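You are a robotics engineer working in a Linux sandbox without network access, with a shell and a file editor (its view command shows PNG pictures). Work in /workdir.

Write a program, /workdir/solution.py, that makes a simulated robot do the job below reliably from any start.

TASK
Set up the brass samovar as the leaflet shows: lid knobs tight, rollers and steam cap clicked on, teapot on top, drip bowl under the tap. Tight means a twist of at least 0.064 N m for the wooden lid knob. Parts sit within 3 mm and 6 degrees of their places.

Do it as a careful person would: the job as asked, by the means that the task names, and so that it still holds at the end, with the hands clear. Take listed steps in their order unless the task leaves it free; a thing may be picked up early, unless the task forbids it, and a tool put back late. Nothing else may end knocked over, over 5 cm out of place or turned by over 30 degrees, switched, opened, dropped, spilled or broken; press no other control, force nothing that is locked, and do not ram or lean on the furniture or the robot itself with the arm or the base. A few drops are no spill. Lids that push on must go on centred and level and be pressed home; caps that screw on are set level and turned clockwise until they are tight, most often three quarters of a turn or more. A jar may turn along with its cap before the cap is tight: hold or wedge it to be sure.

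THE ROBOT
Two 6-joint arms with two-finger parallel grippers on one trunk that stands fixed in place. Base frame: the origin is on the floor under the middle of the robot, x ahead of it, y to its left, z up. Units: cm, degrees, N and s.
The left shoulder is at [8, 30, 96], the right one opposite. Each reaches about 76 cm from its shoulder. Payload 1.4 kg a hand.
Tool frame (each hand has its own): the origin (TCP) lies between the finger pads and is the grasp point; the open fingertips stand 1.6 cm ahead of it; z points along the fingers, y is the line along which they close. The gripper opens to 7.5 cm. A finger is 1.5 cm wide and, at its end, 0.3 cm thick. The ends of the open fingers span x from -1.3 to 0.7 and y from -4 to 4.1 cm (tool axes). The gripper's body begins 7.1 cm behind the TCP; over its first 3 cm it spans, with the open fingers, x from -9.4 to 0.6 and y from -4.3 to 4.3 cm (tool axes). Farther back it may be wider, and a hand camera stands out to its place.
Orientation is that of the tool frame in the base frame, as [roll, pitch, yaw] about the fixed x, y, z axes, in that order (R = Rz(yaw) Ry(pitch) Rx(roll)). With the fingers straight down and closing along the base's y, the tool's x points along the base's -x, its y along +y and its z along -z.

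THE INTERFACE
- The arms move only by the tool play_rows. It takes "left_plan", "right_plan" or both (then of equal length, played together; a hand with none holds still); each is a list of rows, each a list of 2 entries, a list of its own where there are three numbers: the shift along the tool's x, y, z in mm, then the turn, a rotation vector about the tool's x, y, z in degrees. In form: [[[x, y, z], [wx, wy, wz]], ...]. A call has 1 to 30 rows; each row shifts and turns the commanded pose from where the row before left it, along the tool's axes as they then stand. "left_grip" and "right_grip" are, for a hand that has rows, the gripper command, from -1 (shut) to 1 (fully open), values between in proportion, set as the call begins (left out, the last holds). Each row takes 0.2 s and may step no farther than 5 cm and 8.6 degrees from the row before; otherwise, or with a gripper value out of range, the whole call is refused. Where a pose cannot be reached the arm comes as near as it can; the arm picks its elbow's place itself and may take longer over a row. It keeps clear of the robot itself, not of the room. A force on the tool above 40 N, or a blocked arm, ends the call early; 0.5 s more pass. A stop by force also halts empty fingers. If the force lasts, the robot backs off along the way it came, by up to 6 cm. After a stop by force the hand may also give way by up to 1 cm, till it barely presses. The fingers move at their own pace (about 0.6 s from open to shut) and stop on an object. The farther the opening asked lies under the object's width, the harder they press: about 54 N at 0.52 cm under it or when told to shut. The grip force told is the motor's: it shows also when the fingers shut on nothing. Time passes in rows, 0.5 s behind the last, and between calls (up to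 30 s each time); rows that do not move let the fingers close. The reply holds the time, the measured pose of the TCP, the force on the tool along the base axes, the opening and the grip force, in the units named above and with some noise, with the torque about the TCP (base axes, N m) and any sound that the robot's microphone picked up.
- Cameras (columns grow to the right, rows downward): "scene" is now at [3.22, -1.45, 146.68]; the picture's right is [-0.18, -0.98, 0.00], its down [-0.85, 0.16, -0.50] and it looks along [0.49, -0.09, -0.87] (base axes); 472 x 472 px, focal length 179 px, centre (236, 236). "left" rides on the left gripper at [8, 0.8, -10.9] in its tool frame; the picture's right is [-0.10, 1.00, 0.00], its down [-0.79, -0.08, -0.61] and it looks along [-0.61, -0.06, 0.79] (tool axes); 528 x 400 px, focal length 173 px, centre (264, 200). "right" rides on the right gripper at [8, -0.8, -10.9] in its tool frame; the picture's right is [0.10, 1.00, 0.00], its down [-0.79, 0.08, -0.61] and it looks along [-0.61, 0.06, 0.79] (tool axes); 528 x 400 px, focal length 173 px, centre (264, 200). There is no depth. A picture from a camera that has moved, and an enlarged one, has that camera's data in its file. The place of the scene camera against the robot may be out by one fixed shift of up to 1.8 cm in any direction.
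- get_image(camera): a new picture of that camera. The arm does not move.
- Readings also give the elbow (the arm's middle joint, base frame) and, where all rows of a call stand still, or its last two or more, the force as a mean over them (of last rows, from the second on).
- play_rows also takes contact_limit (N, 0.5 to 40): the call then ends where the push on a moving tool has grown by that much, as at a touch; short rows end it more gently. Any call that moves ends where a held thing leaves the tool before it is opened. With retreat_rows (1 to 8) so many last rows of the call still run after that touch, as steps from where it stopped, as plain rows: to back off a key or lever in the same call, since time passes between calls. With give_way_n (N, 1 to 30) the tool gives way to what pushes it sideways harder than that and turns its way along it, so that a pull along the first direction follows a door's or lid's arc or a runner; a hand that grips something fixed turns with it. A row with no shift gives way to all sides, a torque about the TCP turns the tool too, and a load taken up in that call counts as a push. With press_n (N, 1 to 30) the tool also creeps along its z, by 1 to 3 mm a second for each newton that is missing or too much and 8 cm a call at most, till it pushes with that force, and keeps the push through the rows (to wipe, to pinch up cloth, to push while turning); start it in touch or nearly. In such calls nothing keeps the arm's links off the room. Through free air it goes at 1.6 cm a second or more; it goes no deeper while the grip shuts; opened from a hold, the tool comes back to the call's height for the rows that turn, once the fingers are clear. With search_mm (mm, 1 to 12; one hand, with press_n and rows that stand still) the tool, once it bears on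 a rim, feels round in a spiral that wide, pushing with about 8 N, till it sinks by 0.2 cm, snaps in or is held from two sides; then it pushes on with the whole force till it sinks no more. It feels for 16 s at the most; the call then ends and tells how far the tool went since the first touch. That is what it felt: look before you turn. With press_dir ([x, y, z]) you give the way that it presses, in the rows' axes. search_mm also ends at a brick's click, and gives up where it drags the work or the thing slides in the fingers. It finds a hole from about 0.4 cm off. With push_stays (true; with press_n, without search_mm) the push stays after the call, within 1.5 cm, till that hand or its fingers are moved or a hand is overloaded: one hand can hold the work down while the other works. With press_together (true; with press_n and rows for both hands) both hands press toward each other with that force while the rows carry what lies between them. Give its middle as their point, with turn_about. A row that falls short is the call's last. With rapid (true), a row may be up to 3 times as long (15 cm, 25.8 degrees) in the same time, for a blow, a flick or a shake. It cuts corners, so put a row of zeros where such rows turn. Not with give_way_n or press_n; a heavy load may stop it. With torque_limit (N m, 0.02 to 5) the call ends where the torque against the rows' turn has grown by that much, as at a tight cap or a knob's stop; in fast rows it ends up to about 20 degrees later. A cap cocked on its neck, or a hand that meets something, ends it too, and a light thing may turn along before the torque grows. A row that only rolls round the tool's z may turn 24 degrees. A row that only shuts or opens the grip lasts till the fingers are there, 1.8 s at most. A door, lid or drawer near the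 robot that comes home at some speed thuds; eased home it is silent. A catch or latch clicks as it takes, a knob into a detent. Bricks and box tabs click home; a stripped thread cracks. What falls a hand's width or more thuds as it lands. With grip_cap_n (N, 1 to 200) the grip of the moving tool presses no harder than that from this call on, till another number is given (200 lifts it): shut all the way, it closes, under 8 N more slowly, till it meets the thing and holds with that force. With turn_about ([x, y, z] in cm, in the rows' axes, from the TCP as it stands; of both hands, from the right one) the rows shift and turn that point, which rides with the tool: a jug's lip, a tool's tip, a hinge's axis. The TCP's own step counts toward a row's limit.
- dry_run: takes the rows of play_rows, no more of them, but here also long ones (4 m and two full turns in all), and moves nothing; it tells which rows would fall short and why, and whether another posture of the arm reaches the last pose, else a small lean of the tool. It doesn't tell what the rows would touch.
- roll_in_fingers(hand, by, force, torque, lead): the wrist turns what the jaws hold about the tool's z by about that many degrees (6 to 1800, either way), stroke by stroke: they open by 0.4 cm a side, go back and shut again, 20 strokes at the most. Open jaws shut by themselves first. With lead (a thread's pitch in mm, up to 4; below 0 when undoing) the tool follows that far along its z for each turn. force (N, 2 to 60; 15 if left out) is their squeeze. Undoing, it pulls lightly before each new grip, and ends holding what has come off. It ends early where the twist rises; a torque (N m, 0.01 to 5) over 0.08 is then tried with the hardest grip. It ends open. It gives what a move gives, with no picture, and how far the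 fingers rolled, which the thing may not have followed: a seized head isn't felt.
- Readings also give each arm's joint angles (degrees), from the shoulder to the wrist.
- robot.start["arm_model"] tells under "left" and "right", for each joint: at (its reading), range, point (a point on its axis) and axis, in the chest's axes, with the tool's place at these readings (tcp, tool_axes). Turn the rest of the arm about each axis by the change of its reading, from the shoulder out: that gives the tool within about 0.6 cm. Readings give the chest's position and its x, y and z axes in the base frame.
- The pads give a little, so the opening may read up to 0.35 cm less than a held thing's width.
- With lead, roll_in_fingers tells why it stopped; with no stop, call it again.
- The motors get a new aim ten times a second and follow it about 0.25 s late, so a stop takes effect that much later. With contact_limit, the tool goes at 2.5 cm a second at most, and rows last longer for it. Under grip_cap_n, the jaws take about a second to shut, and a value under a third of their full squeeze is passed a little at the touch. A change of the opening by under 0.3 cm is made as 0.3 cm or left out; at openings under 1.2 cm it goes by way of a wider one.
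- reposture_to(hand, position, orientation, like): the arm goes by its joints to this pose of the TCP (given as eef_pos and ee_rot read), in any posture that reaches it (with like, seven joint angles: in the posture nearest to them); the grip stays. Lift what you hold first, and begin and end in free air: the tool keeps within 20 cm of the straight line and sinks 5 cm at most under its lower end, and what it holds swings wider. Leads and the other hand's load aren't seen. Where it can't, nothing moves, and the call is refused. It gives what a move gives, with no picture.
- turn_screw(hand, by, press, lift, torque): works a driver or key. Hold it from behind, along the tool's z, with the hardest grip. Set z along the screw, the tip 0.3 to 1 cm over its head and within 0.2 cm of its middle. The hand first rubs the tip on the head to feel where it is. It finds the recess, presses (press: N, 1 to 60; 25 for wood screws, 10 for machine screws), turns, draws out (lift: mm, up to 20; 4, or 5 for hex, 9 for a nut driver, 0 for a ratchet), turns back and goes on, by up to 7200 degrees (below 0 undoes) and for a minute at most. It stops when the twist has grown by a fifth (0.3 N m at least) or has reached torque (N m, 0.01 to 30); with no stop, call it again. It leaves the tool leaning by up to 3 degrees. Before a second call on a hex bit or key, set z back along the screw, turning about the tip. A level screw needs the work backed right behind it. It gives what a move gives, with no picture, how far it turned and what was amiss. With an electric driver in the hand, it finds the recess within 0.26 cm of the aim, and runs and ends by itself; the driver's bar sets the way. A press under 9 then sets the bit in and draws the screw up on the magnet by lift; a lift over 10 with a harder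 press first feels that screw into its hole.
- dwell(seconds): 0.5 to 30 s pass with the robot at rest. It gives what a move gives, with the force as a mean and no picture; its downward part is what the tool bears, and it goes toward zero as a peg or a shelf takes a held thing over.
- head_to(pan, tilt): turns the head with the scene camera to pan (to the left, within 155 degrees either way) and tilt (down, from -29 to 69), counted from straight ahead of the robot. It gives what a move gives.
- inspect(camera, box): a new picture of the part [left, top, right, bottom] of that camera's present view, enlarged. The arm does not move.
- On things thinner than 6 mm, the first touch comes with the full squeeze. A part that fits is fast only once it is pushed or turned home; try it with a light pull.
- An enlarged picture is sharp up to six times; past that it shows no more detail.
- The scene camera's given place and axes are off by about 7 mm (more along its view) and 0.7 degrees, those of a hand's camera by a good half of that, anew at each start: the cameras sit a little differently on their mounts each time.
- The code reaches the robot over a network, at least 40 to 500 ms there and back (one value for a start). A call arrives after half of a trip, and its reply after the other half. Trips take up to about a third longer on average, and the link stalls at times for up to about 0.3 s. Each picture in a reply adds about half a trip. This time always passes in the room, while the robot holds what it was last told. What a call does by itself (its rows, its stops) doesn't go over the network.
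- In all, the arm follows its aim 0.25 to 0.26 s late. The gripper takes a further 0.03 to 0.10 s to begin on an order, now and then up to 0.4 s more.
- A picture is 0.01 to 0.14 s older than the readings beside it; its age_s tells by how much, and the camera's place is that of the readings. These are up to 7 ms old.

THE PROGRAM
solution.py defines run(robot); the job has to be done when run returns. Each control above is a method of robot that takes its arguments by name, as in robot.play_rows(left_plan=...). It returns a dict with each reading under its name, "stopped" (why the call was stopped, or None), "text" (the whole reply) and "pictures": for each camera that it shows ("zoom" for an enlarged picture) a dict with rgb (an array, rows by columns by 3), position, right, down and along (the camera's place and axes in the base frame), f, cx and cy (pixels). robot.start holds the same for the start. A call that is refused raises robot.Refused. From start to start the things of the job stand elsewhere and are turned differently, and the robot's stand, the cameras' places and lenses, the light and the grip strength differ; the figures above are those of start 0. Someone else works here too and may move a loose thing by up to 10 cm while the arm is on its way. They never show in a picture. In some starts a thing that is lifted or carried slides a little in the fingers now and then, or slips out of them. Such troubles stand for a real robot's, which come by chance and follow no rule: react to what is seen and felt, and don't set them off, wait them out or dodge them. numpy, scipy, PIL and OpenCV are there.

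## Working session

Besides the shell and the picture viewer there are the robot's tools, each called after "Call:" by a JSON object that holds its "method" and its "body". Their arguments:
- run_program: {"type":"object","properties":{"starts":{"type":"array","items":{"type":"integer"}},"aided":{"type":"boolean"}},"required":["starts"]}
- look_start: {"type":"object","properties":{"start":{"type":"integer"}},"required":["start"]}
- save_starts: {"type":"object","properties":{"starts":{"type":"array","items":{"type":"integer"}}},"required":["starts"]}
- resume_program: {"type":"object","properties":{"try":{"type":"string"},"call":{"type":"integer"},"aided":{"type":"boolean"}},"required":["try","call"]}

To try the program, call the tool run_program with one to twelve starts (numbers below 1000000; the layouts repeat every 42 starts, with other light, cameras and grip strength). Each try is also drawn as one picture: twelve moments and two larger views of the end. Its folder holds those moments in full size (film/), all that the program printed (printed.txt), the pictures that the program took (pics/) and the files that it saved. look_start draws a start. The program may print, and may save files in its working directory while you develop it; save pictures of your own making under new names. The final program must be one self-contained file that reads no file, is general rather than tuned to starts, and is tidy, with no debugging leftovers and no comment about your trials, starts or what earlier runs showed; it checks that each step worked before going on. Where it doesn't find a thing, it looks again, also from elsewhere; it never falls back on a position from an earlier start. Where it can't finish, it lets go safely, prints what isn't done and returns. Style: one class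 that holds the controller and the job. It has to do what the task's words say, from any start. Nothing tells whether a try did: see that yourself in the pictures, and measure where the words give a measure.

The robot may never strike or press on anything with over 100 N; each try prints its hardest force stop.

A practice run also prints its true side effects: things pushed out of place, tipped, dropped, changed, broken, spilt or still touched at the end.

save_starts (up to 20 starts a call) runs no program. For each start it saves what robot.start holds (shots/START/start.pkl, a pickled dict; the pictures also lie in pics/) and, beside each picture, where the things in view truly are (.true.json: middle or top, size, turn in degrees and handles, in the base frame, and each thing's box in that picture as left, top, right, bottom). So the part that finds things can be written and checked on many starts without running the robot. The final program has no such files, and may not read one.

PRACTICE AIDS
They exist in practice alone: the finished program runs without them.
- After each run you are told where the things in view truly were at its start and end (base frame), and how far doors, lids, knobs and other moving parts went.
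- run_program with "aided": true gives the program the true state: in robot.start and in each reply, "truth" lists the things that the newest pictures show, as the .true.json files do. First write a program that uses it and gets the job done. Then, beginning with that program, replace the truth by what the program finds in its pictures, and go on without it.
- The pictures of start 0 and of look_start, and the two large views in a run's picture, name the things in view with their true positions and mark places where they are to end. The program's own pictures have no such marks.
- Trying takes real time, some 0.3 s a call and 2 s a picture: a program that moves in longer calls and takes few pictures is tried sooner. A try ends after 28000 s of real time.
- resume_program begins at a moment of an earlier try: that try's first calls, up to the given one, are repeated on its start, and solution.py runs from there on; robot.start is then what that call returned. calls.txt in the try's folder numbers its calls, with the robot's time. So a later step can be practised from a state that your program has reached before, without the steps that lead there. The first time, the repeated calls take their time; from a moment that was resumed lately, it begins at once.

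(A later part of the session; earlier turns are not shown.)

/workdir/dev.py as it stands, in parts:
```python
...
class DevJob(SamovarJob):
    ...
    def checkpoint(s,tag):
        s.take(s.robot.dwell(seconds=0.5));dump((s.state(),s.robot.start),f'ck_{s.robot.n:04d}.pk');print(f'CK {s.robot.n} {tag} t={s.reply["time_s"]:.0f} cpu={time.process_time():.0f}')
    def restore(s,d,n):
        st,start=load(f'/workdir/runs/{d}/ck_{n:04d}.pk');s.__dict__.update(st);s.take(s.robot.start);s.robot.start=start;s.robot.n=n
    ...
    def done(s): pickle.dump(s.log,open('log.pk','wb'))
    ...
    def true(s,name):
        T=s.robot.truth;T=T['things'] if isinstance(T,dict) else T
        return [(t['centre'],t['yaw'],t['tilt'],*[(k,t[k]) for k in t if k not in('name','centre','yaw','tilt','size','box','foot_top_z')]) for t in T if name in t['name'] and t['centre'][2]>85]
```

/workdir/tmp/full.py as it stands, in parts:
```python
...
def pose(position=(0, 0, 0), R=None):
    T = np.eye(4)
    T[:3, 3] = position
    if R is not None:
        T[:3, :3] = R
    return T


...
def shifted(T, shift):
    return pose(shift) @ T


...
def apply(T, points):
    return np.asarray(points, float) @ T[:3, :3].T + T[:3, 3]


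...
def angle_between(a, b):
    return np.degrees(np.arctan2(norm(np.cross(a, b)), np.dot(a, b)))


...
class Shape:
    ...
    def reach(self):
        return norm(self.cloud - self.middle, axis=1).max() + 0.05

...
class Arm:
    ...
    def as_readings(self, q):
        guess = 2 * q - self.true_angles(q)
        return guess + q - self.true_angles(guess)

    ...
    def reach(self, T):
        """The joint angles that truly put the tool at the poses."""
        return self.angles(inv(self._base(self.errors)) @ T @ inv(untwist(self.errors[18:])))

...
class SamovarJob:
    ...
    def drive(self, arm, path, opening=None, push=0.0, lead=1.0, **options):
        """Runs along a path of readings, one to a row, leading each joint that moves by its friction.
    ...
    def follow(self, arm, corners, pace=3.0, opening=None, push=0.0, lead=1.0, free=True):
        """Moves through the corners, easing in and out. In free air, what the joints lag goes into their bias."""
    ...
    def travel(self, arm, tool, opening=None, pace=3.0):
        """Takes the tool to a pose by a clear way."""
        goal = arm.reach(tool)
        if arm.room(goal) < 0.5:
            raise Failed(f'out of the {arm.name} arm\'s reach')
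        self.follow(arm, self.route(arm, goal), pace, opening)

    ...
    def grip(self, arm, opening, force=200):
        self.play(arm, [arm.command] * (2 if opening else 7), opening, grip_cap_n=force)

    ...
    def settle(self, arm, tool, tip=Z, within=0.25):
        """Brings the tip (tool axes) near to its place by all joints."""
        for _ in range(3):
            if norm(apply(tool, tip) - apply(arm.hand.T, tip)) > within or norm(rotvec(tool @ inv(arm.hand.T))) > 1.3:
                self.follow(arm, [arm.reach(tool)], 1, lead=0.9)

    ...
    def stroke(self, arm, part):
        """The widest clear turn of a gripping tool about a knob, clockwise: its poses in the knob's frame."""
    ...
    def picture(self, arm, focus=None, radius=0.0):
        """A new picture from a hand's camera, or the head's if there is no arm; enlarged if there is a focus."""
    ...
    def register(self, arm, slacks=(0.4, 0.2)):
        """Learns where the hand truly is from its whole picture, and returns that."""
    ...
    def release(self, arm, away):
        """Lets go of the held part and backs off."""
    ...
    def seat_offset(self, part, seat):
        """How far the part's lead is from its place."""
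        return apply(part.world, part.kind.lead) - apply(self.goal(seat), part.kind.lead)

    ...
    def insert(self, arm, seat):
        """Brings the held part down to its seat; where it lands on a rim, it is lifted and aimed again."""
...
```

```bash
cd /workdir && cat src/g_see.py src/h_move.py src/i_plan.py
```

```text
    # ------------------------------------------------------------ seeing the table

    def floor(self, points, reach=0.0):
        """The height of the table or board under the points, or within reach of them."""
        height = np.full(np.shape(points)[:-1], TABLE_HEIGHT)
        for board in self.boards:
            height += (np.abs(apply(inv(board.T), points)[..., :2]) - BOARD_HALF).max(-1) < reach
        return height

    def mosaic(self):
        """The table as the head sees it, put together from enlarged pictures."""
        whole = self.robot.get_image(camera='scene')['pictures']['scene']
        self.head.parent.T = camera_pose(whole)
        picture = Picture(whole, self.head)
        corners = picture.project(np.array(list(itertools.product((18, 74), (-72, 58), (74, 82)))))[0]
        side = int(picture.size.min() // 6)
        low, high = np.clip(corners.min(0), 0, None).astype(int), np.minimum(corners.max(0), picture.size - side + 1)
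        tiles = [[self.robot.inspect(camera='scene', box=[u, v, u + side, v + side])['pictures']['zoom']
                  for u in range(low[0], int(high[0]), side)] for v in range(low[1], int(high[1]), side)]
        rgb = np.vstack([np.hstack([tile['rgb'] for tile in row]) for row in tiles])
        return Picture(dict(tiles[0][0], rgb=rgb), self.head)

    def locate_fixture(self, picture, shape, xs, ys, yaws, step):
        """The best place for an upright thing within the ranges, block by block."""
        best = -1, None
        for x, y in itertools.product(np.arange(xs[0] + 7, xs[1] + 7, 14), np.arange(ys[0] + 7, ys[1] + 7, 14)):
            for yaw in yaws:
                thing = Frame(upright((x, y, TABLE_HEIGHT), yaw), shape)
                picture.things = [thing]
                score = snap([picture], thing, grid_moves(thing.T, (7, 7, 0, 0, 0, 4), (step, step, 1, 1, 1, 2)), step)
                best = max(best, (score, thing), key=first)
        return best[1]

    def find_fixtures(self, picture):
        """Finds the samovar, the boards, the table and the leaflet, and by them the head camera's true pose."""
        coarse = picture.cut(np.array([50, 0, TABLE_HEIGHT]), 200, [], 3)
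        self.samovar = self.locate_fixture(coarse, SAMOVAR, (32, 74), (-28, 14), (-9, 0, 9), 0.5)
        x, y = self.samovar.T[:2, 3]
        self.boards = [self.locate_fixture(coarse, shape, (x - 22, x + 6), (y + side - 14, y + side + 14), (-9, 0, 9), 0.6)
                       for shape, side in ((CUTTING_BOARD, 29), (GREEN_BOARD, -29))]
        self.table = self.locate_fixture(coarse, TABLE, (x - 38, x - 10), (y - 14, y + 14), (0,), 0.7)
        coarse.things = picture.things = [self.samovar, *self.boards, self.table]
        free = {thing: [1, 1, 0, 0, 0, 2] for thing in picture.things}
        fit([coarse], {self.head: [1.3, 1.3, 1.5, 0.7, 0.7, 0.7], **free}, (1, 0.7, 0.5, 0.3))
        for thing in picture.things:
            search([coarse], thing, [0.4, 0.4, 0, 0, 0, 1.5], (0.4, 0.2), 500)
        fit([picture], {self.head: [1.3, 1.3, 1.5, 0.7, 0.7, 0.7], **free}, (0.4, 0.25, 0.15, 0.1, 0.06),
            {self.head: np.eye(4)})
        if min(picture.support(thing)[0] for thing in picture.things[:3]) < 0.45:
            raise Failed('the samovar and its boards were not found')
        x, y = self.boards[0].T[:2, 3]
        self.leaflet = self.locate_fixture(coarse, LEAFLET, (x + 8, x + 36), (y - 12, y + 16), (-18, -9, 0, 9, 18), 0.7)
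        self.fixtures = picture.things + [self.leaflet]

    def resting_doubt(self, part, shift, yaw):
        """How far a part's pose may be off, given that it rests on the table or leans on a board's edge."""
        spread = self.floor(apply(part.T, part.shape.surface[::20]))
        if spread.min() < spread.max() and part.kind is not KEY or part.kind is KEY and part.T[2, 2] < 0.7:
            return doubt_about(part, (shift, shift, 0.4), (9, 9, yaw))
        lean = 0.5 if abs(part.T[2, 2]) > 0.7 else 4
        return doubt_about(part, (shift, shift, 0.06), (lean, lean, yaw))

    def guesses(self, picture, kind, spots):
        """The likeliest poses of a kind of part at the spots, by its colour and its edges."""
        size = int(kind.shape.reach * picture.f / norm(spots.mean(0) - picture.camera.world[:3, 3])) + 1
        share = cv2.blur(picture.coloured(kind.colour).astype(np.float32), (size, size))
        spots = spots[picture.sample(share, spots + Z * min(kind.shape.middle[2], 0.6 * kind.shape.reach)) > 0.1]
        blocks, found = np.floor(spots[:, :2] / 9) @ [1, 1000], []
        for block in np.unique(blocks):
            here = spots[blocks == block]
            for tilt in kind.rests:
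                for yaw in kind.yaws(tilt, 360 if kind is LID else 20):
                    part = Part(kind, shifted(kind.resting(tilt, yaw), here.mean(0)))
                    picture.things, picture.screens = [part], []
                    found.append((snap([picture], part, untwist(np.c_[here - here.mean(0), 0 * here]), 0.2), part))
        chosen = []
        for _, part in sorted(found, key=first, reverse=True):
            near = [other for other in chosen if norm(other.middle - part.middle) < 0.7 * kind.shape.reach]
            if len(near) < 3 and all(angle_between(other.T[:3, 2], part.T[:3, 2]) > 50 for other in near):
                chosen.append(part)
        return chosen[:8]

    def refine(self, pictures, part):
        """Fits a guess closely and returns how sure it is."""
        views = [picture.cut(part.middle, part.shape.reach + 1.5, [part]) for picture in pictures]
        search(views, part, self.resting_doubt(part, 0.25, 8), (0.2, 0.12, 0.07), 600)
        fit(views, {part: self.resting_doubt(part, 0.25, 8)}, (0.15, 0.08))
        if part.kind.period and part.T[2, 2] > 0.7:
            tries, start = [], part.T
            for yaw in np.arange(0, part.kind.period, 4):
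                part.T = start @ upright((0, 0, 0), yaw)
                tries.append((sum(view.support(part)[0] for view in views), part.T))
            part.T = max(tries, key=first)[1]
            fit(views, {part: self.resting_doubt(part, 0.25, 4)}, (0.15, 0.08))
        return np.mean([view.score(part) for view in views])

    def spots(self, picture, step):
        """A grid of the places on the table where a part would show in the picture."""
        xs, ys = np.arange(0.3, 50, step), np.arange(0.3 - TABLE_SIZE[1] / 2, TABLE_SIZE[1] / 2, step)
        spots = apply(self.table.T, np.stack(np.meshgrid(xs, ys, 0), -1).reshape(-1, 3))
        spots[:, 2] = self.floor(spots)
        return spots[picture.holds(picture.project(spots)[0]) & ~picture.hidden(spots + 1.2 * Z)]

    def colour_cast(self, picture):
        """How far the light and the camera shift the table's colour."""
        return np.median(picture.sample(picture.chroma, self.spots(picture, 2)), 0) - [-0.13, -0.02]

    def find_parts(self, picture):
        """Finds the loose parts afresh, the larger ones first."""
        self.parts = [part for part in self.parts if part.set or part.parent]
        picture.things, picture.screens = [], self.fixtures + self.parts
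        spots = self.spots(picture, 0.3)
        picture.cast = self.casts['scene'] = self.colour_cast(picture)
        coarse = picture.cut(spots.mean(0), 200, [], 2)
        for kind in dict.fromkeys(KINDS):
            wanted = KINDS.count(kind) - sum(part.kind is kind for part in self.parts)
            picture.screens = self.fixtures + self.parts
            scored = [(self.refine([picture], part), part) for part in self.guesses(coarse, kind, spots)] if wanted else []
            for score, part in sorted(scored, key=first, reverse=True):
                taken = cKDTree(np.vstack([apply(t.world, t.shape.surface) for t in self.parts + [self.samovar]]))
                clash = (taken.query(apply(part.T, part.shape.surface[::5]), distance_upper_bound=0.3)[0] < 0.3).mean()
                if wanted and score > 0.3 and clash < 0.1:
                    self.parts.append(part)
                    picture.screens, wanted = [part], wanted - 1
                    spots = spots[~picture.hidden(spots + 0.7 * Z)]

    # ------------------------------------------------------------ moving

    def take(self, reply):
        """Takes in the readings of a reply."""
        self.reply = reply
        self.heard += str(reply.get('heard', ''))
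        for arm in self.arms:
            # The joints' readings are rounded; those of the tool refine them.
            q = np.delete(reply[f'{arm.name}_joint angles'], 2)
            T, weights = arm.links(q)[6], np.array([2, 2, 2, 0.8, 0.8, 0.8])
            R = Rotation.from_euler('xyz', reply[f'{arm.name}_ee_rot'], degrees=True).as_matrix()
            error = weights * np.r_[reply[f'{arm.name}_eef_pos'] - T[:3, 3], rotvec(R @ T[:3, :3].T)]
            J = arm.jacobian(q) * weights[:, None]
            arm.moved_to(q + np.linalg.solve(J.T @ J + np.eye(6), J.T @ error))
            arm.opened_to(reply[f'{arm.name}_grip_width'])

    def resync(self, arm):
        """Commands the arm to stay where it is, so that its command is known again."""
        arm.command, arm.push = np.clip(arm.readings + arm.bias, arm.LOW + 0.5, arm.HIGH - 0.5), 0.0
        T = arm.links(arm.command)[6]
        self.take(self.robot.reposture_to(
            hand=arm.name, position=T[:3, 3].tolist(), like=np.insert(arm.command, 2, 0).tolist(),
            orientation=Rotation.from_matrix(T[:3, :3]).as_euler('xyz', degrees=True).tolist()))

    def play(self, arm, commands, opening=None, **options):
        """Sends the joint commands as rows of the tool."""
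        commands, rows = np.clip(commands, arm.LOW + 0.5, arm.HIGH - 0.5), []
        for a, b in zip([arm.command, *commands], commands):
            step = twist(inv(arm.links(a)[6]) @ arm.links(b)[6])
            tools = arm.links(np.linspace(a, b, 2 + int(max(norm(step[:3]) / 4.5, norm(step[3:]) / 7.8))))[6]
            rows += [[(10 * T[:3, 3]).tolist(), rotvec(T).tolist()] for T in inv(tools[:-1]) @ tools[1:]]
        if opening is not None:
            options[f'{arm.name}_grip'] = opening / 3.75 - 1
        for k in range(0, len(rows), 30):
            self.take(self.robot.play_rows(**{f'{arm.name}_plan': rows[k:k + 30]}, **options))
            if self.reply['stopped']:
                reason = self.reply['stopped']
                self.resync(arm)
                raise Failed(f'the {arm.name} arm was stopped: {reason}')
        arm.command = commands[-1]

    def drive(self, arm, path, opening=None, push=0.0, lead=1.0, **options):
        """Runs along a path of readings, one to a row, leading each joint that moves by its friction.

        The command also bears the load and, growing or fading over the first rows, a push downward in N.
        """
        ways = np.sign(np.diff(path, axis=0).round(4))
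        pushes = np.interp(np.arange(len(path)), (0, 3), (arm.push, push))
        commands = [q + arm.bias + arm.torques(q, Z * (arm.load - force)) / arm.STIFFNESS + way * lead * arm.friction(q)
                    for q, force, way in zip(path, pushes, np.vstack([ways[:1], ways]))]
        arm.push = push
        self.play(arm, commands + commands[-1:], opening, **options)
        return ways[-1]

    def follow(self, arm, corners, pace=3.0, opening=None, push=0.0, lead=1.0, free=True):
        """Moves through the corners, easing in and out. In free air, what the joints lag goes into their bias."""
        path = [arm.readings]
        for corner in corners:
            a = path[-1]
            b = a + (arm.as_readings(corner) - a) * (abs(corner - arm.true_angles(a)) > 0.03)
            step = twist(inv(arm.links(a)[6]) @ arm.links(b)[6])
            size = max(norm(step[:3]) / pace, max(norm(step[3:]), abs(b - a).max()) / (2.2 * pace))
            share = np.linspace(0, 1, 4 + int(1.4 * size))[1:, None]
            path += list(a + (b - a) * share ** 2 * (3 - 2 * share))
        way = self.drive(arm, np.array(path), opening, push, lead)
        if free and not push:
            lag = abs(way) * np.clip(b - arm.readings - way * (1 - lead) * arm.friction(b), -3, 3)
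            scatter = np.clip(lag, -0.6, 0.6)
            arm.bias += lag - scatter + 0.2 * scatter * (abs(arm.readings - path[0]) > 0.7)

    def travel(self, arm, tool, opening=None, pace=3.0):
        """Takes the tool to a pose by a clear way."""
        goal = arm.reach(tool)
        if arm.room(goal) < 0.5:
            raise Failed(f'out of the {arm.name} arm\'s reach')
        self.follow(arm, self.route(arm, goal), pace, opening)

    def park(self, arm):
        """Takes the arm to its side, out of the way and out of the head's view."""
        if abs(arm.q - arm.PARKED).max() > 5:
            self.follow(arm, self.route(arm, arm.PARKED), 4)

    def grip(self, arm, opening, force=200):
        self.play(arm, [arm.command] * (2 if opening else 7), opening, grip_cap_n=force)

    def correction(self, arm, tool, tip, leeway):
        """The turns of the wrist's joints that, with the shoulder's, bring the tip (tool axes) to its place.

        leeway tells how many degrees the tool may be off about the base's axes.
        """
        q, weights, joints = arm.q.copy(), 1 / np.r_[0.02, 0.02, 0.02, leeway], [1, 3, 4, 5]
        for _ in range(3):
            T, J = arm.place(q), arm.jacobian(q)
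            J[:3] += np.radians(np.cross(J[3:].T, T[:3, :3] @ tip)).T
            error = np.r_[apply(tool, tip) - apply(T, tip), rotvec(tool @ inv(T))]
            q[joints] += np.linalg.lstsq(J[:, joints] * weights[:, None], error * weights, rcond=None)[0]
        return (q - arm.q) * (np.arange(6) > 2)

    def settle(self, arm, tool, tip=Z, within=0.25):
        """Brings the tip (tool axes) near to its place by all joints."""
        for _ in range(3):
            if norm(apply(tool, tip) - apply(arm.hand.T, tip)) > within or norm(rotvec(tool @ inv(arm.hand.T))) > 1.3:
                self.follow(arm, [arm.reach(tool)], 1, lead=0.9)

    def aim(self, arm, tool, tip, leeway=(1.2, 1.2, 1.2), slack=1.0):
        """Trims the wrist so that the shoulder alone will lower the tip to its place; tells if it had to.

        All joints stick and slip. The fewer of them move, the straighter the last millimetres are.
        Each joint is led a little harder until it has slipped.
        """
        leads, last = np.full(6, 0.8), np.zeros(6)
        for k in range(7):
            error = self.correction(arm, tool, tip, leeway)
            error *= abs(error) > arm.SLIP * (0.55 + 0.06 * k) * slack
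            if not error.any():
                return k > 0
            leads = np.where(error * last > 0, leads + 0.3, np.where(error * last < 0, 0.6, leads))
            self.follow(arm, [arm.q + error], 1, lead=leads, free=False)
            last = error
        return True

    def lower(self, arm, tool, tip):
        """Lowers the tip to the height of its place by the shoulder alone, or till it bears lightly on something."""
        for lead in (1, 1.35, 1.7):
            drop = (apply(tool, tip) - apply(arm.hand.T, tip))[2]
            if drop < -0.12:
                self.follow(arm, [arm.q + np.eye(6)[1] * drop / arm.jacobian(arm.q)[2, 1]], 0.5, lead=lead, free=False)

    # ------------------------------------------------------------ planning

    def obstacles(self, but=None):
        """A search tree over the surfaces of all that stands on the table."""
        things = [self.samovar, self.leaflet] + [part for part in self.parts if part is not but and not part.held]
        stand = apply(self.boards[0].T, CUTTING_BOARD.surface[CUTTING_BOARD.surface[:, 2] > 1])
        return cKDTree(np.vstack([apply(thing.world, thing.shape.surface) for thing in things] + [stand]))

    def gaps(self, points, radii, tree):
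        """How far spheres are from the things, the furniture and the robot's trunk (2 cm at most)."""
        length, half = TABLE_SIZE[0], TABLE_SIZE[1] / 2
        local = apply(inv(self.table.T), points)
        local[..., 1] = abs(local[..., 1])
        gaps = [box_distance(local, (0, 0, -60), (length, half, 0)), box_distance(local, (0, half + 6, -60), (length, 200, 28)),
                box_distance(points, (-8, -42, 0), (16.5, 42, 89.5)), box_distance(points, (-12, -8, 0), (6, 8, 160))]
        gaps += [box_distance(apply(inv(board.T), points), (*-BOARD_HALF, -9), (*BOARD_HALF, 1)) for board in self.boards]
        gaps = np.min(gaps, 0)
        for chosen in (radii < 1.1, radii >= 1.1):
            if chosen.any():
                found = tree.query(points[:, chosen], distance_upper_bound=radii[chosen].max() + 2)[0]
                gaps[:, chosen] = np.minimum(gaps[:, chosen], found)
        return np.minimum(gaps - radii, 2)

    def clearance(self, arm, q, width, tree, others=()):
        """The least gap at each posture: of the fingers, and of the rest of the arm with what it holds."""
        points, radii = arm.spheres(q, width)
        gaps, count = self.gaps(points, radii, tree), 2 * len(arm.FINGER_SPHERES)
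        for other in others:
            centres, sizes = other.spheres(other.q[None], other.width)
            apart = norm(points[:, ::2, None] - centres[0, ::2], axis=-1) - sizes[::2] - 1.5
            gaps[:, ::2] = np.minimum(gaps[:, ::2], apart.min(-1) - radii[::2])
        return gaps[:, :count].min(1), gaps[:, count:].min(1)

    def path_clearance(self, arm, path, tree):
        gaps = self.clearance(arm, path, arm.width, tree, [self.other(arm)])
        if arm.held:
            surface, T = arm.held.shape.surface, arm.place(path) @ arm.held.T
            points = surface[::len(surface) // 100 + 1] @ T[:, :3, :3].swapaxes(1, 2) + T[:, None, :3, 3]
            gaps += (self.gaps(points, np.zeros(points.shape[1]), tree).min(1),)
        return np.min(gaps, 0)

    def route(self, arm, goal):
        """The corners of a clear way to the goal's joint angles, as low as may be."""
        tree, ends = self.obstacles(), np.array([arm.q, goal])
        tools, near = arm.place(ends), self.path_clearance(arm, ends, tree)

        def clear(a, b):
            path = np.linspace(a, b, int(abs(b - a).max() / 1.5) + 3)
            away = abs(path[:, None] - ends).max(-1)
            return (self.path_clearance(arm, path, tree) >= np.minimum((near - 0.3 + away / 12).min(1), 1.7)).all()

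        if clear(*ends):
            return [goal]
        for k in range(1200):
            spread = 6 + k / 25
            vias = np.array([ends[0] + (ends[1] - ends[0]) * share for share in np.sort(RANDOM.random(1 + k % 2))])
            if k % 4 == 3:
                vias = ends
            moves = RANDOM.normal(size=(len(vias), 3)) * spread / 3 + Z * spread * RANDOM.random()
            vias = arm.reach(np.array([shifted(T, move) for T, move in zip(arm.place(vias), moves)]))
            corners = [ends[0], *vias, goal]
            if arm.room(vias).min() > 3 and all(clear(a, b) for a, b in zip(corners, corners[1:])):
                return corners[1:]
        raise Failed(f'no clear way for the {arm.name} arm')

    def reach_costs(self, arm, tools, widths, offsets, tree, leeway=0.0):
        """The cost of bringing the tool to each of the poses by way of the offsets; infinite where it can't."""
        q = np.array([arm.reach(shifted(tools, offset)) for offset in [np.zeros(3), *offsets]])
        room = arm.room(q).min(0)
        costs = np.where(room > 3, 2 * np.maximum(1 - room / 16, 0) ** 2, np.inf)
        for k, posture in enumerate(q):
            left = np.isfinite(costs)
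            if left.any():
                fingers, rest = self.clearance(arm, posture[left], widths[left], tree)
                tight = np.maximum(1 - fingers / 0.5, 0) ** 2 + 2 * np.maximum(1 - rest / 1.2, 0) ** 2
                costs[left] += np.where((fingers > -0.03 - leeway) & (rest > -leeway), tight * (0.2 if k else 1), np.inf)
        return costs

    def hold_costs(self, kind, T, offsets, wanted=True):
        """For each arm and hold of a part at T: the cost, and the tool's pose, of the best of its twins."""
        tools = T @ kind.twins @ kind.tools[:, None]
        surface = apply(T, kind.shape.surface)
        tree = cKDTree(np.vstack([self.scene.data[norm(self.scene.data - T[:3, 3], axis=1) < 35], surface]))
        widths = np.repeat([grip.opening for grip in kind.grips], len(kind.twins)).reshape(tools.shape[:2])
        costs = np.full((2,) + widths.shape, np.inf)
        for arm, cost, chosen in zip(self.arms, costs, np.broadcast_to(wanted, costs.shape[:2])):
            chosen = chosen[:, None] & (tools[..., 2, 2] < 0.15)
            cost[chosen] = self.reach_costs(arm, tools[chosen], widths[chosen], offsets, tree)
        costs += 0.5 * (1 + tools[..., 2, 2]) + tools[..., 2, 1] ** 2
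        return costs.min(2), tools[np.arange(len(tools)), costs.argmin(2)]

    def stops(self, part):
        """Poses on free and level ground where the part may be put down for a new grip."""
        x, y = self.samovar.T[:2, 3]
        spots = np.stack(np.meshgrid(np.arange(26, 54.), y + np.arange(-24, 32.), 0), -1).reshape(-1, 3)
        spots[:, 2], reach = self.floor(spots), part.shape.reach
        foot = 0.75 * reach + 1
        free = self.scene.query(spots + Z)[0] - reach
        good = ((self.floor(spots, foot) == self.floor(spots, -foot)) & (free > 1.2)
                & (apply(inv(self.table.T), spots)[:, 0] > reach + 3))
        chosen = []
        for spot in spots[good][np.argsort((0.04 * norm(spots[:, :2] - [38, 0], axis=1) - np.minimum(free, 5))[good])]:
            if all(norm(spot - other) > 9 for other in chosen):
                chosen.append(spot)
        rests = [tilt for tilt in part.kind.rests if (part.kind, tilt) not in ((KEY, 0), (KNOB, 180), (STEAM_CAP, 90))]
        return [shifted(part.kind.resting(tilt, yaw), spot) for spot in chosen[:4] for tilt in rests
                for yaw in part.kind.yaws(tilt, 30)]

    def plan(self, part, seat):
        """The next leg of the part's best way to its seat: cost, arm, grip, tool at the start, and the stop or None."""
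        kind, lift, self.scene = part.kind, [LIFT * Z], self.obstacles(but=part)
        goal = self.goal(seat)
        start, tools = self.hold_costs(kind, part.T, lift)
        start += [grip.cost for grip in kind.grips]
        end = self.hold_costs(kind, goal, seat.way @ self.samovar.T[:3, :3].T)[0]
        totals, stops = [start + end], [None]
        if totals[0].min() > 3:
            stops += self.stops(part)
            middle = np.array([self.hold_costs(kind, T, lift)[0] for T in stops[1:]]).reshape(-1, *start.shape)
            onward = (middle + end).min((1, 2), initial=np.inf) + 3
            second = (middle + onward[:, None, None]).min(0, initial=np.inf)
            onward = np.minimum(onward, (middle + second).min((1, 2), initial=np.inf) + 3)
            totals += list(start + middle + onward[:, None, None])
        stop, side, hold = np.unravel_index(np.argmin(totals), np.shape(totals))
        return np.min(totals), self.arms[side], kind.grips[hold], tools[side, hold], stops[stop]

    def stroke(self, arm, part):
        """The widest clear turn of a gripping tool about a knob, clockwise: its poses in the knob's frame."""
        grip, tree, best = part.kind.grips[0], self.obstacles(but=part), (0, [])
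        for pitch in range(10, 60, 5):
            holds = spins(np.arange(720, 0, -5)) @ grip.tool(pitch, 1)
            costs = self.reach_costs(arm, part.world @ holds[:72], np.full(72, grip.opening), [2 * Z], tree)
            for clear, run in itertools.groupby(range(144), lambda k: costs[k % 72] < 1.6):
                run = list(run)[:25]
                best = max(best, (clear * (len(run) - pitch / 5 + 12), holds[run]), key=first)
        return best

    def carrier(self, seat):
        return next((part for part in self.parts if part.kind is seat.carrier), self.samovar)

    def goal(self, seat):
        return self.carrier(seat).world @ seat.T
```

```bash
cd /workdir && cat src/j_look.py src/k_job.py dv.py lay.py vw.py lg.py
```

```text
    # ------------------------------------------------------------ looking with the hands

    def picture(self, arm, focus=None, radius=0.0):
        """A new picture from a hand's camera, or the head's if there is no arm; enlarged if there is a focus."""
        name, camera = (arm.name, arm.camera) if arm else ('scene', self.head)
        if focus is None:
            data = self.robot.get_image(camera=name)['pictures'][name]
        else:
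            lens = Picture(self.robot.start['pictures'][name], camera)
            pixel, depth = lens.project(focus)
            half = np.clip(radius * lens.f / depth / lens.size[1], 1 / 12, 1 / 2) * lens.size
            pixel = np.clip(pixel, half, lens.size - half)
            data = self.robot.inspect(camera=name, box=[int(v) for v in np.r_[pixel - half, pixel + half]])['pictures']['zoom']
        screens = [self.leaflet] + [frame for each in self.arms for frame in (each.hand, *each.fingers)]
        screens += [limb for each in self.arms if each is not arm for limb in each.limbs]
        picture = Picture(data, camera, self.fixtures[:4] + self.parts, screens)
        picture.cast = self.casts.get(name, picture.cast)
        return picture

    def calibrate(self, arm):
        """Finds the hand's camera against its own fingers, and then the hand against the table."""
        pictures = []
        for opening, position, lean in ((3.0, (28, 28, 106), 8), (7.5, (30, 16, 102), 22)):
            R = turn(Z * -15 * arm.side) @ turn(Y * (180 - lean))
            self.travel(arm, pose(np.multiply(position, [1, arm.side, 1]), R), opening, 4)
            pictures.append(self.picture(arm, apply(arm.hand.T, -Z), 4.5))
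            pictures[-1].things = [Frame(finger.T, finger.shape, arm.hand) for finger in arm.fingers]
            pictures[-1].screens = []
        given, doubt = arm.camera.T, [0.45, 0.45, 0.45, 0.4, 0.4, 0.4]
        search(pictures, arm.camera, doubt, (0.3, 0.15, 0.08), 1500)
        fit(pictures, {arm.camera: doubt}, (0.1, 0.06, 0.04), {arm.camera: given})
        if np.mean([picture.support(finger)[0] for picture in pictures for finger in picture.things]) < 0.45:
            raise Failed(f'the {arm.name} camera does not show its fingers')
        self.casts[arm.name] = self.colour_cast(self.register(arm, (1.2, 0.7, 0.4, 0.2)))

    def register(self, arm, slacks=(0.4, 0.2)):
        """Learns where the hand truly is from its whole picture, and returns that."""
        picture = self.picture(arm)
        picture.screens += self.parts + [self.table]
        picture.things = self.fixtures[:3]
        doubt = arm.hand_doubt()
        search([picture], arm.hand, doubt, slacks, 1000 * len(slacks))
        picture.things = self.fixtures[:4]
        if len(slacks) > 2:
            snap([picture], self.table, grid_moves(self.table.T, (14, 0, 0, 0, 0, 0), (0.2, 1, 1, 1, 1, 1)), 0.3)
        fitted = fit([picture], {arm.hand: doubt, self.table: [0.2, 0.1, 0, 0, 0, 0.1]}, (0.3, 0.15, 0.08),
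                     {arm.hand: arm.expected})
        arm.learn(fitted[arm.hand])
        return picture

    def viewpoint(self, arm, probes, rises, distances, avoid=None):
        """A clear pose of the tool whose camera sees the probes, from the side of the direction to avoid."""
        n, focus = 1500, probes.mean(0)
        rise, far, below = RANDOM.uniform(*rises, n), RANDOM.uniform(*distances, n), RANDOM.uniform(16, 34, n)
        azimuth = heading(focus - arm.shoulder) + RANDOM.uniform(-100, 100, n)
        sight = joint(focus, 2, azimuth) @ joint((0, 0, 0), 1, rise) @ pose(R=np.c_[Y, Z, X])
        cameras = sight @ joint((0, 0, 0), 2, RANDOM.uniform(-25, 25, n)) @ joint((0, 0, 0), 0, -below)
        cameras[:, :3, 3] -= far[:, None] * sight[:, :3, 2]
        tools = cameras @ inv(arm.camera.T)
        q = arm.reach(tools)
        costs = far / 25 + norm(q - arm.q, axis=1) / 400
        if avoid is not None:
            costs += 2 * np.sin(np.radians(azimuth - heading(avoid) + 90)) ** 2
        good = np.flatnonzero(arm.room(q) > 6)
        good = good[np.argsort(costs[good])[:300]]
        if len(good):
            good = good[np.minimum(*self.clearance(arm, q[good], arm.width, self.obstacles(), [self.other(arm)])) > 1.9][:50]
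        if not len(good):
            raise Failed(f'the {arm.name} hand finds no place to look from')
        other = self.other(arm)
        screens = [self.samovar, self.leaflet, other.hand, *other.fingers, *other.limbs]
        screens += [part for part in self.parts if part.set or norm(part.middle - focus) > 1]
        for k in good:
            costs[k] += 3 * hidden_by(screens, cameras[k, :3, 3], probes).mean()
        return tools[good[costs[good].argmin()]]

    def observe(self, pictures, free, slacks=(0.2, 0.1, 0.05), priors=None):
        """Fits the free things and the hands whose cameras took the pictures, and lets the arms learn from it."""
        arms = [arm for arm in self.arms if any(picture.camera is arm.camera for picture in pictures)]
        free = {**free, **{arm.hand: arm.hand_doubt() for arm in arms}}
        if any(picture.camera is self.head for picture in pictures):
            free[self.head] = [0.02, 0.02, 0.02, 0.05, 0.05, 0.02]
        fitted = fit(pictures, free, slacks, priors)
        for arm in arms:
            arm.learn(fitted[arm.hand])
        return fitted

    def recognise(self, pictures, part):
        """Tries every way in which the part may rest near its place, keeps the best, and returns its score."""
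        kind, middle = part.kind, part.middle
        spots = middle + 0.2 * (np.stack(np.mgrid[:15, :15, :1], -1).reshape(-1, 3) - [7, 7, 0])
        spots[:, 2] = self.floor(spots)
        views = [picture.cut(middle, kind.shape.reach + 2, [part], 2) for picture in pictures]
        starts = [part.T]
        for tilt in kind.rests:
            found = []
            for yaw in kind.yaws(tilt, 360 if kind is LID else 15):
                part.T = shifted(kind.resting(tilt, yaw), spots.mean(0))
                found.append((snap(views, part, untwist(np.c_[spots - spots.mean(0), 0 * spots]), 0.12), part.T))
            starts += [T for _, T in sorted(found, key=first, reverse=True)[:3]]
        found = []
        for part.T in starts:
            found.append((self.refine(pictures, part), part.T))
        score, part.T = max(found, key=first)
        return score

    def examine(self, arm, part):
        """Takes a close look at a loose part from above."""
        self.travel(arm, self.viewpoint(arm, apply(part.T, part.shape.surface[::40]), (40, 60), (19, 25)), pace=4)
        self.register(arm)
        pictures = [self.picture(each, part.middle, part.shape.reach + 2) for each in (arm, None)]
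        score = self.recognise(pictures[:1], part)
        if score < 0.25:
            raise Failed(f'the {part.kind.name} is not where it was')
        part.examined = True
        return pictures

    # ------------------------------------------------------------ handling parts

    def sight(self, arm, part):
        """Fits a loose part and the hand near it to a new picture."""
        picture = self.picture(arm, part.middle, part.shape.reach + 1.5)
        view, start = picture.cut(part.middle, 2 * part.shape.reach + 3, [part]), part.T
        search([view], part, self.resting_doubt(part, 0.25, 3), (0.15, 0.08), 800)
        doubt = self.resting_doubt(part, 0.3, 4)
        self.observe([picture], {part: doubt}, (0.12, 0.08, 0.05), {part: start})
        if view.score(part) < 0.22:
            raise Failed(f'the {part.kind.name} is not where it was')
        return picture

    def pick(self, arm, part, grip, tool):
        """Takes a loose part and lifts it."""
        hold = inv(part.T) @ tool
        self.park(self.other(arm))
        self.travel(arm, shifted(tool, LIFT * Z), grip.opening)
        self.register(arm)
        self.sight(arm, part)
        self.settle(arm, shifted(part.T @ hold, 2 * Z))
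        self.sight(arm, part)
        self.follow(arm, [arm.reach(shifted(part.T @ hold, 0.1 * Z))], 0.8)
        self.settle(arm, part.T @ hold, within=0.18)
        self.grip(arm, 0)
        if abs(arm.width - grip.width) > 0.5 or arm.width < 0.05:
            self.grip(arm, grip.opening)
            self.follow(arm, [arm.reach(shifted(arm.hand.T, LIFT * Z))], 1.5)
            raise Failed(f'the fingers missed the {part.kind.name}')
        part.T, part.parent, part.held = inv(arm.hand.T) @ part.T, arm.hand, True
        part.T[1, 3] -= apply(part.T, grip.middle)[1]
        arm.held, arm.load, arm.hold, arm.grasp = part, part.kind.weight, grip, part.T
        self.follow(arm, [arm.reach(shifted(arm.hand.T, LIFT * Z))], 1.5)
        self.check_hold(arm)

    def hold_doubt(self, arm, scale=1.0):
        """How far a held part's pose may be off: it slides on the pads and swings between them."""
        A = inv(adjoint(arm.held.T)) @ adjoint(pose(Z * arm.hold.depth))
        return A @ np.diag((scale * np.array([0.2, 0.06, 0.2, 3, 5, 3])) ** 2) @ A.T

    def check_hold(self, arm):
        """Sees how the part lies in the fingers."""
        part = arm.held
        if abs(arm.width - arm.hold.width) > 0.6 or arm.width < 0.05:
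            raise Failed(f'the {part.kind.name} has slipped out')
        picture = self.picture(arm, part.middle, part.shape.reach + 1)
        view = picture.cut(part.middle, 2 * part.shape.reach + 3, [part])
        search([view], part, self.hold_doubt(arm), (0.2, 0.12, 0.06), 1500)
        fit([view], {part: self.hold_doubt(arm)}, (0.1, 0.05), {part: arm.grasp})
        return view

    def release(self, arm, away):
        """Lets go of the held part and backs off."""
        part = arm.held
        arm.load = 0.0
        self.follow(arm, [arm.q], 1.5, free=False)
        part.T, part.parent, part.held, arm.held = part.world, None, False, None
        self.grip(arm, arm.hold.opening)
        self.follow(arm, [arm.reach(shifted(arm.hand.T, offset)) for offset in away], 1.5)

    def put_down(self, arm, stop):
        """Stands the held part on the table for a new grip."""
        part = arm.held
        stop = self.best_twin(arm, stop, [LIFT * Z])
        self.travel(arm, shifted(stop, LIFT * Z) @ inv(part.T))
        self.register(arm)
        self.check_hold(arm)
        tip = apply(part.T, part.shape.middle)
        self.settle(arm, shifted(stop, 0.6 * Z) @ inv(part.T), tip)
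        self.lower(arm, shifted(stop, -0.15 * Z) @ inv(part.T), tip)
        self.release(arm, [LIFT * Z])
        part.T = shifted(stop, (part.middle - apply(stop, part.shape.middle)) * [1, 1, 0])
        self.sight(arm, part)

    def best_twin(self, arm, T, offsets):
        """Of the poses that look like T, the one to which the arm best brings what it holds."""
        part = arm.held
        tools = T @ part.kind.twins @ inv(part.T)
        costs = self.reach_costs(arm, tools, np.full(len(tools), arm.hold.opening), offsets, self.obstacles(), 0.3)
        costs += 0.5 * (1 + tools[:, 2, 2]) + tools[:, 2, 1] ** 2
        if not np.isfinite(costs.min()):
            raise Failed(f'the {part.kind.name} lies badly in the fingers')
        return T @ part.kind.twins[costs.argmin()]

    def watch(self, arm, seat):
        """Measures the held part against its seat, from its own hand and from the other."""
        part, carrier = arm.held, self.carrier(seat)
        focus = (part.middle + apply(self.goal(seat), part.shape.middle)) / 2
        pictures = [self.picture(each, focus, part.shape.reach + 2.5) for each in (arm, self.other(arm))]
        free = {part: self.hold_doubt(arm, 0.7)}
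        if carrier is not self.samovar:
            free[carrier] = [0.05, 0.05, 0.03, 0.3, 0.3, 1]
        self.observe(pictures, free)
        arm.grasp = part.T
        return pictures

    def present(self, arm, seat):
        """Brings the held part before its seat, and the other hand to look on."""
        part, other = arm.held, self.other(arm)
        way = seat.way @ self.samovar.T[:3, :3].T
        goal = self.best_twin(arm, self.goal(seat), way)
        self.travel(arm, shifted(goal, way[0]) @ inv(part.T))
        self.register(arm)
        self.check_hold(arm)
        probes = apply(part.world, part.shape.surface[::20])
        probes = np.vstack([probes, probes - way[0] + seat.rims[-1] / 2 * Z])
        self.travel(other, self.viewpoint(other, probes, (8, 42), (20, 32), part.middle - arm.camera.world[:3, 3]), pace=4)
        self.register(other)
        arm.twin = inv(self.goal(seat)) @ goal
        self.watch(arm, seat)

    def seat_tool(self, arm, seat, height):
        """The tool's pose that holds the part so high over its seat, and the part's lead in the tool's axes."""
        part = arm.held
        return shifted(self.goal(seat) @ arm.twin, height * Z) @ inv(part.T), apply(part.T, part.kind.lead)

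    def seat_offset(self, part, seat):
        """How far the part's lead is from its place."""
        return apply(part.world, part.kind.lead) - apply(self.goal(seat), part.kind.lead)

    def enter(self, arm, seat, rim, stray):
        """Aims the held part, off by the stray, and lowers it past a rim; tells whether it went in."""
        kind = seat.kind
        leeway = (10, 2, 0.4) if kind.reversible else (1.2, 1.2, 1.2 if kind.period else 10)
        self.settle(arm, *self.seat_tool(arm, seat, rim + HOVER), 0.35)
        for _ in range(3):
            self.watch(arm, seat)
            tool, tip = self.seat_tool(arm, seat, rim)
            if not self.aim(arm, shifted(tool, stray), tip, leeway):
                break
        height = max(rim - 1, 0)
        self.lower(arm, *self.seat_tool(arm, seat, height))
        return self.seat_offset(arm.held, seat)[2] < height + 0.25

    def insert(self, arm, seat):
        """Brings the held part down to its seat; where it lands on a rim, it is lifted and aimed again."""
        for offset in seat.way[1:] @ self.samovar.T[:3, :3].T:
            self.follow(arm, [arm.reach(shifted(self.seat_tool(arm, seat, 0)[0], offset))], 1)
        for rim in seat.rims:
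            strays = (0.03 * k * turn(Z * 137 * k)[0] for k in range(8))
            if not any(self.enter(arm, seat, rim, stray) for stray in strays):
                raise Failed(f'the {seat.name} does not go in')
        for push in (2, 4, 6):
            if push == 2 or self.seat_offset(arm.held, seat)[2] > 0.15:
                self.follow(arm, [arm.reach(self.seat_tool(arm, seat, 0)[0])], 0.7, push=push, lead=0.5, free=False)
        self.follow(arm, [arm.q], 1.5, push=0.5, free=False)
        self.watch(arm, seat)

    def holds_fast(self, arm):
        """Tries the held part with a light pull."""
        height = arm.hand.T[2, 3]
        self.follow(arm, [arm.q - np.eye(6)[1] * 0.9], 0.5, lead=1.3, free=False)
        rise = arm.hand.T[2, 3] - height
        self.follow(arm, [arm.q + np.eye(6)[1] * 1.1 * rise], 0.5, free=False)
        return rise

    def click(self, arm, seat):
        """Presses the held part ever harder until it is heard to catch."""
        for push in np.arange(4, 21, 2):
            if 'click' not in self.heard and 'snap' not in self.heard:
                self.follow(arm, [arm.q], 1.5, push=push, free=False)
        self.follow(arm, [arm.q], 1.5, free=False)
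        if self.holds_fast(arm) > 0.35:
            raise Failed(f'the {seat.name} does not click')

    def misfit(self, part, seat):
        """How far a part is off its seat, in cm and in degrees."""
        goal, kind = self.goal(seat), part.kind
        tilt = angle_between(part.world[:3, 2], goal[:3, 2])
        yaw = wrap(heading((inv(goal) @ part.world)[:3, 0]), kind.period) if kind.period else 0
        shift = norm(part.middle - apply(goal, part.shape.middle))
        return shift, np.hypot(min(tilt, 180 - tilt) if kind.reversible else tilt, yaw)

    def verify(self, part, seat):
        """Looks at a part that has been let go on its seat, and takes it as set if it sits right."""
        pictures = [self.picture(arm, part.middle, part.shape.reach + 2.5) for arm in self.arms]
        doubt = doubt_about(part, [0.15] * 3, [3] * 3)
        self.observe(pictures, {part: doubt})
        return pictures

    def fetch(self, seat):
        """Brings a part for the seat into a hand that can set it, and returns that arm."""
        loose = [part for part in self.parts if part.kind is seat.kind and not part.set]
        if not loose:
            raise Failed(f'no {seat.kind.name} is in sight')
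        (cost, arm, grip, tool, stop), part = min(((self.plan(part, seat), part) for part in loose), key=lambda p: p[0][0])
        if not part.examined:
            self.park(self.other(arm))
            self.examine(arm, part)
        for _ in range(4):
            cost, arm, grip, tool, stop = self.plan(part, seat)
            if not np.isfinite(cost):
                break
            self.pick(arm, part, grip, tool)
            if stop is None:
                return arm
            self.put_down(arm, stop)
        raise Failed(f'no grip brings the {seat.name} to its place')

    def set_part(self, seat):
        arm = self.fetch(seat)
        part = arm.held
        self.present(arm, seat)
        self.heard = ''
        self.insert(arm, seat)
        if seat.fixing == 'click':
            self.click(arm, seat)
        self.release(arm, self.way_out(seat))
        self.verify(part, seat)
        part.T, part.parent, part.set = inv(self.carrier(seat).world) @ part.T, self.carrier(seat), seat

    def way_out(self, seat):
        return [LIFT * Z] if len(seat.way) == 1 else [2.5 * Z - X, 2.5 * Z - 6 * X]

    # ------------------------------------------------------------ the job

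    def begin(self):
        """Parks the arms, finds what is on the table and learns the errors of arms and cameras."""
        self.take(self.robot.start)
        for arm in self.arms:
            arm.camera.T = inv(arm.links(arm.readings)[6]) @ camera_pose(self.robot.start['pictures'][arm.name])
            self.resync(arm)
            self.follow(arm, [arm.PARKED], 4, 7.5)
        self.take(self.robot.head_to(pan=0, tilt=56))
        picture = self.mosaic()
        self.find_fixtures(picture)
        for arm in self.arms:
            self.calibrate(arm)
            self.park(arm)
        self.find_parts(picture)
"""dev helpers on top of src/*"""
import glob,pickle,os,sys,time
def _load(files):
    for f in files: exec(compile(open(f).read(),f,'exec'),globals())
open('/workdir/tmp/full.py','w').write(''.join(open(f).read() for f in sorted(glob.glob('/workdir/src/*.py')))) if os.getcwd()=='/workdir' else 0
_load(['/workdir/tmp/full.py'])
np.set_printoptions(precision=2,suppress=True,linewidth=170)
from PIL import Image,ImageDraw
def campose(p):
    U,_,Vt=np.linalg.svd(np.c_[p['right'],p['down'],p['along']]);return pose(p['position'],U@Vt)
def overlay(pic,scale=1.5,label='',flip=False,things=None):
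    im=cv2.resize(pic.rgb,None,fx=scale,fy=scale,interpolation=cv2.INTER_CUBIC)
    for t in (things or pic.things):
        _,px,n,_,o=pic.edges(t)
        for p,k in zip(px,o):
            cv2.circle(im,tuple(np.round(((p+.5)*scale-.5)*16).astype(int)),14,(0,255,0) if k else (255,0,255),-1,cv2.LINE_AA,4)
    if flip: im=np.ascontiguousarray(im[::-1,::-1])
    cv2.putText(im,label,(3,14),0,.45,(255,255,0),1,cv2.LINE_AA)
    return im
def sheet(ims,cols,out='/workdir/tmp/a.png'):
    w=max(i.shape[1] for i in ims);h=max(i.shape[0] for i in ims);cols=min(cols,len(ims))
    M=np.zeros((h*((len(ims)+cols-1)//cols),w*cols,3),np.uint8)
    for k,i in enumerate(ims): M[(k//cols)*h:(k//cols)*h+i.shape[0],(k%cols)*w:(k%cols)*w+i.shape[1]]=i
    Image.fromarray(M).save(out)
def ortho(pic,origin,eu,ev,ur,vr,px=700,step=1.0,label=''):
    """picture resampled on the plane origin+u*eu+v*ev with a grid"""
    s=px/max(ur[1]-ur[0],vr[1]-vr[0]);u=np.arange(ur[0],ur[1],1/s);v=np.arange(vr[1],vr[0],-1/s)
    P=np.asarray(origin)+u[None,:,None]*np.asarray(eu)+v[:,None,None]*np.asarray(ev)
    im=cv2.remap(pic.rgb,pic.project(P)[0].astype(np.float32),None,cv2.INTER_CUBIC);g=im.copy()
    for a in np.arange(np.ceil(ur[0]/step),ur[1]/step)*step:
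        x=int(round((a-ur[0])*s));cv2.line(g,(x,0),(x,im.shape[0]),(0,255,255));cv2.putText(im,f'{a:g}',(x+1,im.shape[0]-3),0,.35,(0,255,0));cv2.putText(g,f'{a:g}',(x+1,im.shape[0]-3),0,.35,(0,255,0))
    for a in np.arange(np.ceil(vr[0]/step),vr[1]/step)*step:
        y=int(round((vr[1]-a)*s));cv2.line(g,(0,y),(im.shape[1],y),(0,255,255));cv2.putText(im,f'{a:g}',(1,y-1),0,.35,(0,255,0));cv2.putText(g,f'{a:g}',(1,y-1),0,.35,(0,255,0))
    im=cv2.addWeighted(im,.7,g,.3,0);cv2.putText(im,label,(30,14),0,.45,(255,255,0),1,cv2.LINE_AA)
    return im
def plot(series,w=300,h=260,label=''):
    im=np.full((h,w,3),255,np.uint8);A=np.vstack([np.c_[x,y] for x,y in series]);lo,hi=A.min(0),A.max(0);sp=np.maximum(hi-lo,1e-6)
    for (x,y),c in zip(series,[(200,0,0),(0,0,200),(0,150,0),(0,0,0),(200,0,200),(0,160,160)]*3):
        P=((np.c_[x,y]-lo)/sp*[w-20,-(h-40)]+[10,h-10]).astype(np.int32);cv2.polylines(im,[P],False,c,1,cv2.LINE_AA)
        for p in P: cv2.circle(im,tuple(int(v) for v in p),2,c,-1)
    cv2.putText(im,f'{label} x{lo[0]:.2f}..{hi[0]:.2f}',(3,11),0,.38,(0,0,0));cv2.putText(im,f'y{lo[1]:.2f}..{hi[1]:.2f}',(3,24),0,.38,(0,0,0));return im
def loadrun(d):
    G={}
    for f in sorted(glob.glob(d+'/0*.pkl')):
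        p=pickle.load(open(f,'rb'));G.setdefault(p['tag'],[]).append(p)
    return G
def mosaic(tiles):
    cx,cy=max(t['cx'] for t in tiles),max(t['cy'] for t in tiles)
    o=[(int(round(cx-t['cx'])),int(round(cy-t['cy']))) for t in tiles];h,w=tiles[0]['rgb'].shape[:2]
    im=np.zeros((max(b for a,b in o)+h,max(a for a,b in o)+w,3),np.uint8)
    for (a,b),t in zip(o,tiles): im[b:b+h,a:a+w]=t['rgb']
    return dict(tiles[0],rgb=im,cx=cx,cy=cy)
def rd(p,h):
    r=p['read'] if 'read' in p else p
    return pose(r[h+'_eef_pos'],Rotation.from_euler('xyz',r[h+'_ee_rot'],degrees=True).as_matrix())
def learn_pose(arm,T,sig):
    P=arm.hand_doubt();I=information(sig);C=inv(inv(P)+I);arm.hand.T=arm.hand.T@untwist(C@I@twist(inv(arm.hand.T)@T));arm.learn(C)
import json
NAMES={'brass ring lid':LID,'brass tap key':KEY,'flue cap':FLUE_CAP,'brass crown':CROWN,'little blue teapot':TEAPOT,'little teapot lid':TEAPOT_LID,'brass drip bowl':BOWL,'wooden lid knob':KNOB,'wooden handle roller':ROLLER,'small steam cap':STEAM_CAP}
def truth(s):
    d={}
    for c in ('scene','left','right'):
        for t in json.load(open(f'/workdir/shots/{s}/pics/000_{c}.true.json'))['things']: d[(t['name'],tuple(t['centre']))]=t
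    return list(d.values())
import json,glob,sys,pickle
import numpy as np
def things(s):
    d={}
    for c in ('scene','left','right'):
        for t in json.load(open(f'shots/{s}/pics/000_{c}.true.json'))['things']:
            d[(t['name'],tuple(t['centre']))]=t
    return list(d.values())
if __name__=='__main__':
    S=[int(a) for a in sys.argv[1:]]
    names=sorted({t['name'] for s in S for t in things(s)})
    for n in names:
        print(n)
        for s in S:
            for t in things(s):
                if t['name']==n: print('  ',s,t['centre'],t['size'],t['yaw'],t['tilt'],t['foot_top_z'])
"""vw.py RUN patterns... : stack saved views into tmp/a.png"""
import sys,glob,os,numpy as np
from PIL import Image
fs=[f for p in sys.argv[2:] for f in sorted(glob.glob(f'/workdir/runs/{sys.argv[1]}/*{p}*.jpg'))]
ims=[Image.open(f) for f in fs];W=1900;x=y=h=0;pos=[]
for i in ims:
    if x+i.width>W:x=0;y+=h;h=0
    pos.append((x,y));x+=i.width;h=max(h,i.height)
M=Image.new('RGB',(max(p[0]+i.width for p,i in zip(pos,ims)),y+h))
for p,i in zip(pos,ims):M.paste(i,p)
if os.path.exists('/workdir/tmp/a.png'):os.remove('/workdir/tmp/a.png')
M.save('/workdir/tmp/a.png');print([os.path.basename(f) for f in fs])
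"""lg.py RUN from to : joint log"""
import sys,pickle,numpy as np
np.set_printoptions(precision=2,suppress=True,linewidth=200,floatmode='fixed',sign=' ')
L=pickle.load(open(f'/workdir/runs/{sys.argv[1]}/log.pk','rb'));pc={}
for l in L:
    h=l['h']
    if int(sys.argv[2])<=l['n']<=int(sys.argv[3]): print(l['n'],h[0],'dr',l['r']-l['r0'],'c-r',l['c']-l['r'],'dc',l['c']-pc.get(h,l['c']),'raw-r',l['raw']-l['r'],'p',round(l['push'],1))
    pc[h]=l['c']
```

```bash
cd /workdir && cat > solution.py <<'EOF'
import sys;sys.path.insert(0,'/workdir')
from dev import *
def run(robot):
    J=DevJob(robot);J.restore('020_start0',312);seat=SEATS[4];arm=J.arms[0];part=arm.held
    def tell(tag):
        J.picture(J.arms[1]);r=J.reply
        print(J.robot.n,tag,'w',arm.width,'F',r['left_contact_force'],'M',r['left_torque'],[(k[0],k[1],k[2],*k[3:]) for k in J.true('knob')],[k[:3] for k in J.true('ring lid')])
    try:
        tell('start')
        print('offset',J.seat_offset(part,seat))
        J.release(arm,[2*Z]);tell('released')
        part.T=pose(part.T[:3,3]);base=part.T.copy()
        sc,holds=J.stroke(arm,part);print('stroke',sc,len(holds),angle_between(holds[0][:3,2],-Z))
        tools=base@holds
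        J.travel(arm,shifted(tools[0],2*Z));J.register(arm)
        for k in range(5):
            J.settle(arm,shifted(tools[0],1.6*Z))
            J.follow(arm,[arm.reach(tools[0])],0.8);J.settle(arm,tools[0],within=0.18)
            e0=apply(arm.hand.T,Z*1.1)-apply(tools[0],Z*1.1)
            J.grip(arm,0,6)
            path=np.array([arm.as_readings(q) for q in arm.reach(tools)])
            h=len(path)//2
            J.drive(arm,path[:h+1],push=1.5);e1=apply(arm.hand.T,Z*1.1)-apply(tools[h],Z*1.1)
            if k==0:tell('half')
            J.drive(arm,path[h:],push=1.5);e2=apply(arm.hand.T,Z*1.1)-apply(tools[-1],Z*1.1)
            tell(f'stroke {k}');print('   err',e0,e1,e2)
            J.follow(arm,[arm.q],1.5,free=False);J.grip(arm,3.15)
            J.follow(arm,[arm.reach(shifted(tools[-1],1.6*Z))],1)
            J.drive(arm,np.array([arm.as_readings(q) for q in arm.reach(shifted(tools[::-1],1.6*Z))]))
        tell('end');J.checkpoint('5 strokes')
    except Exception: traceback.print_exc(file=sys.stdout)
    J.done()
EOF
python3 -c "import dv"
```

```text
(no output)
```

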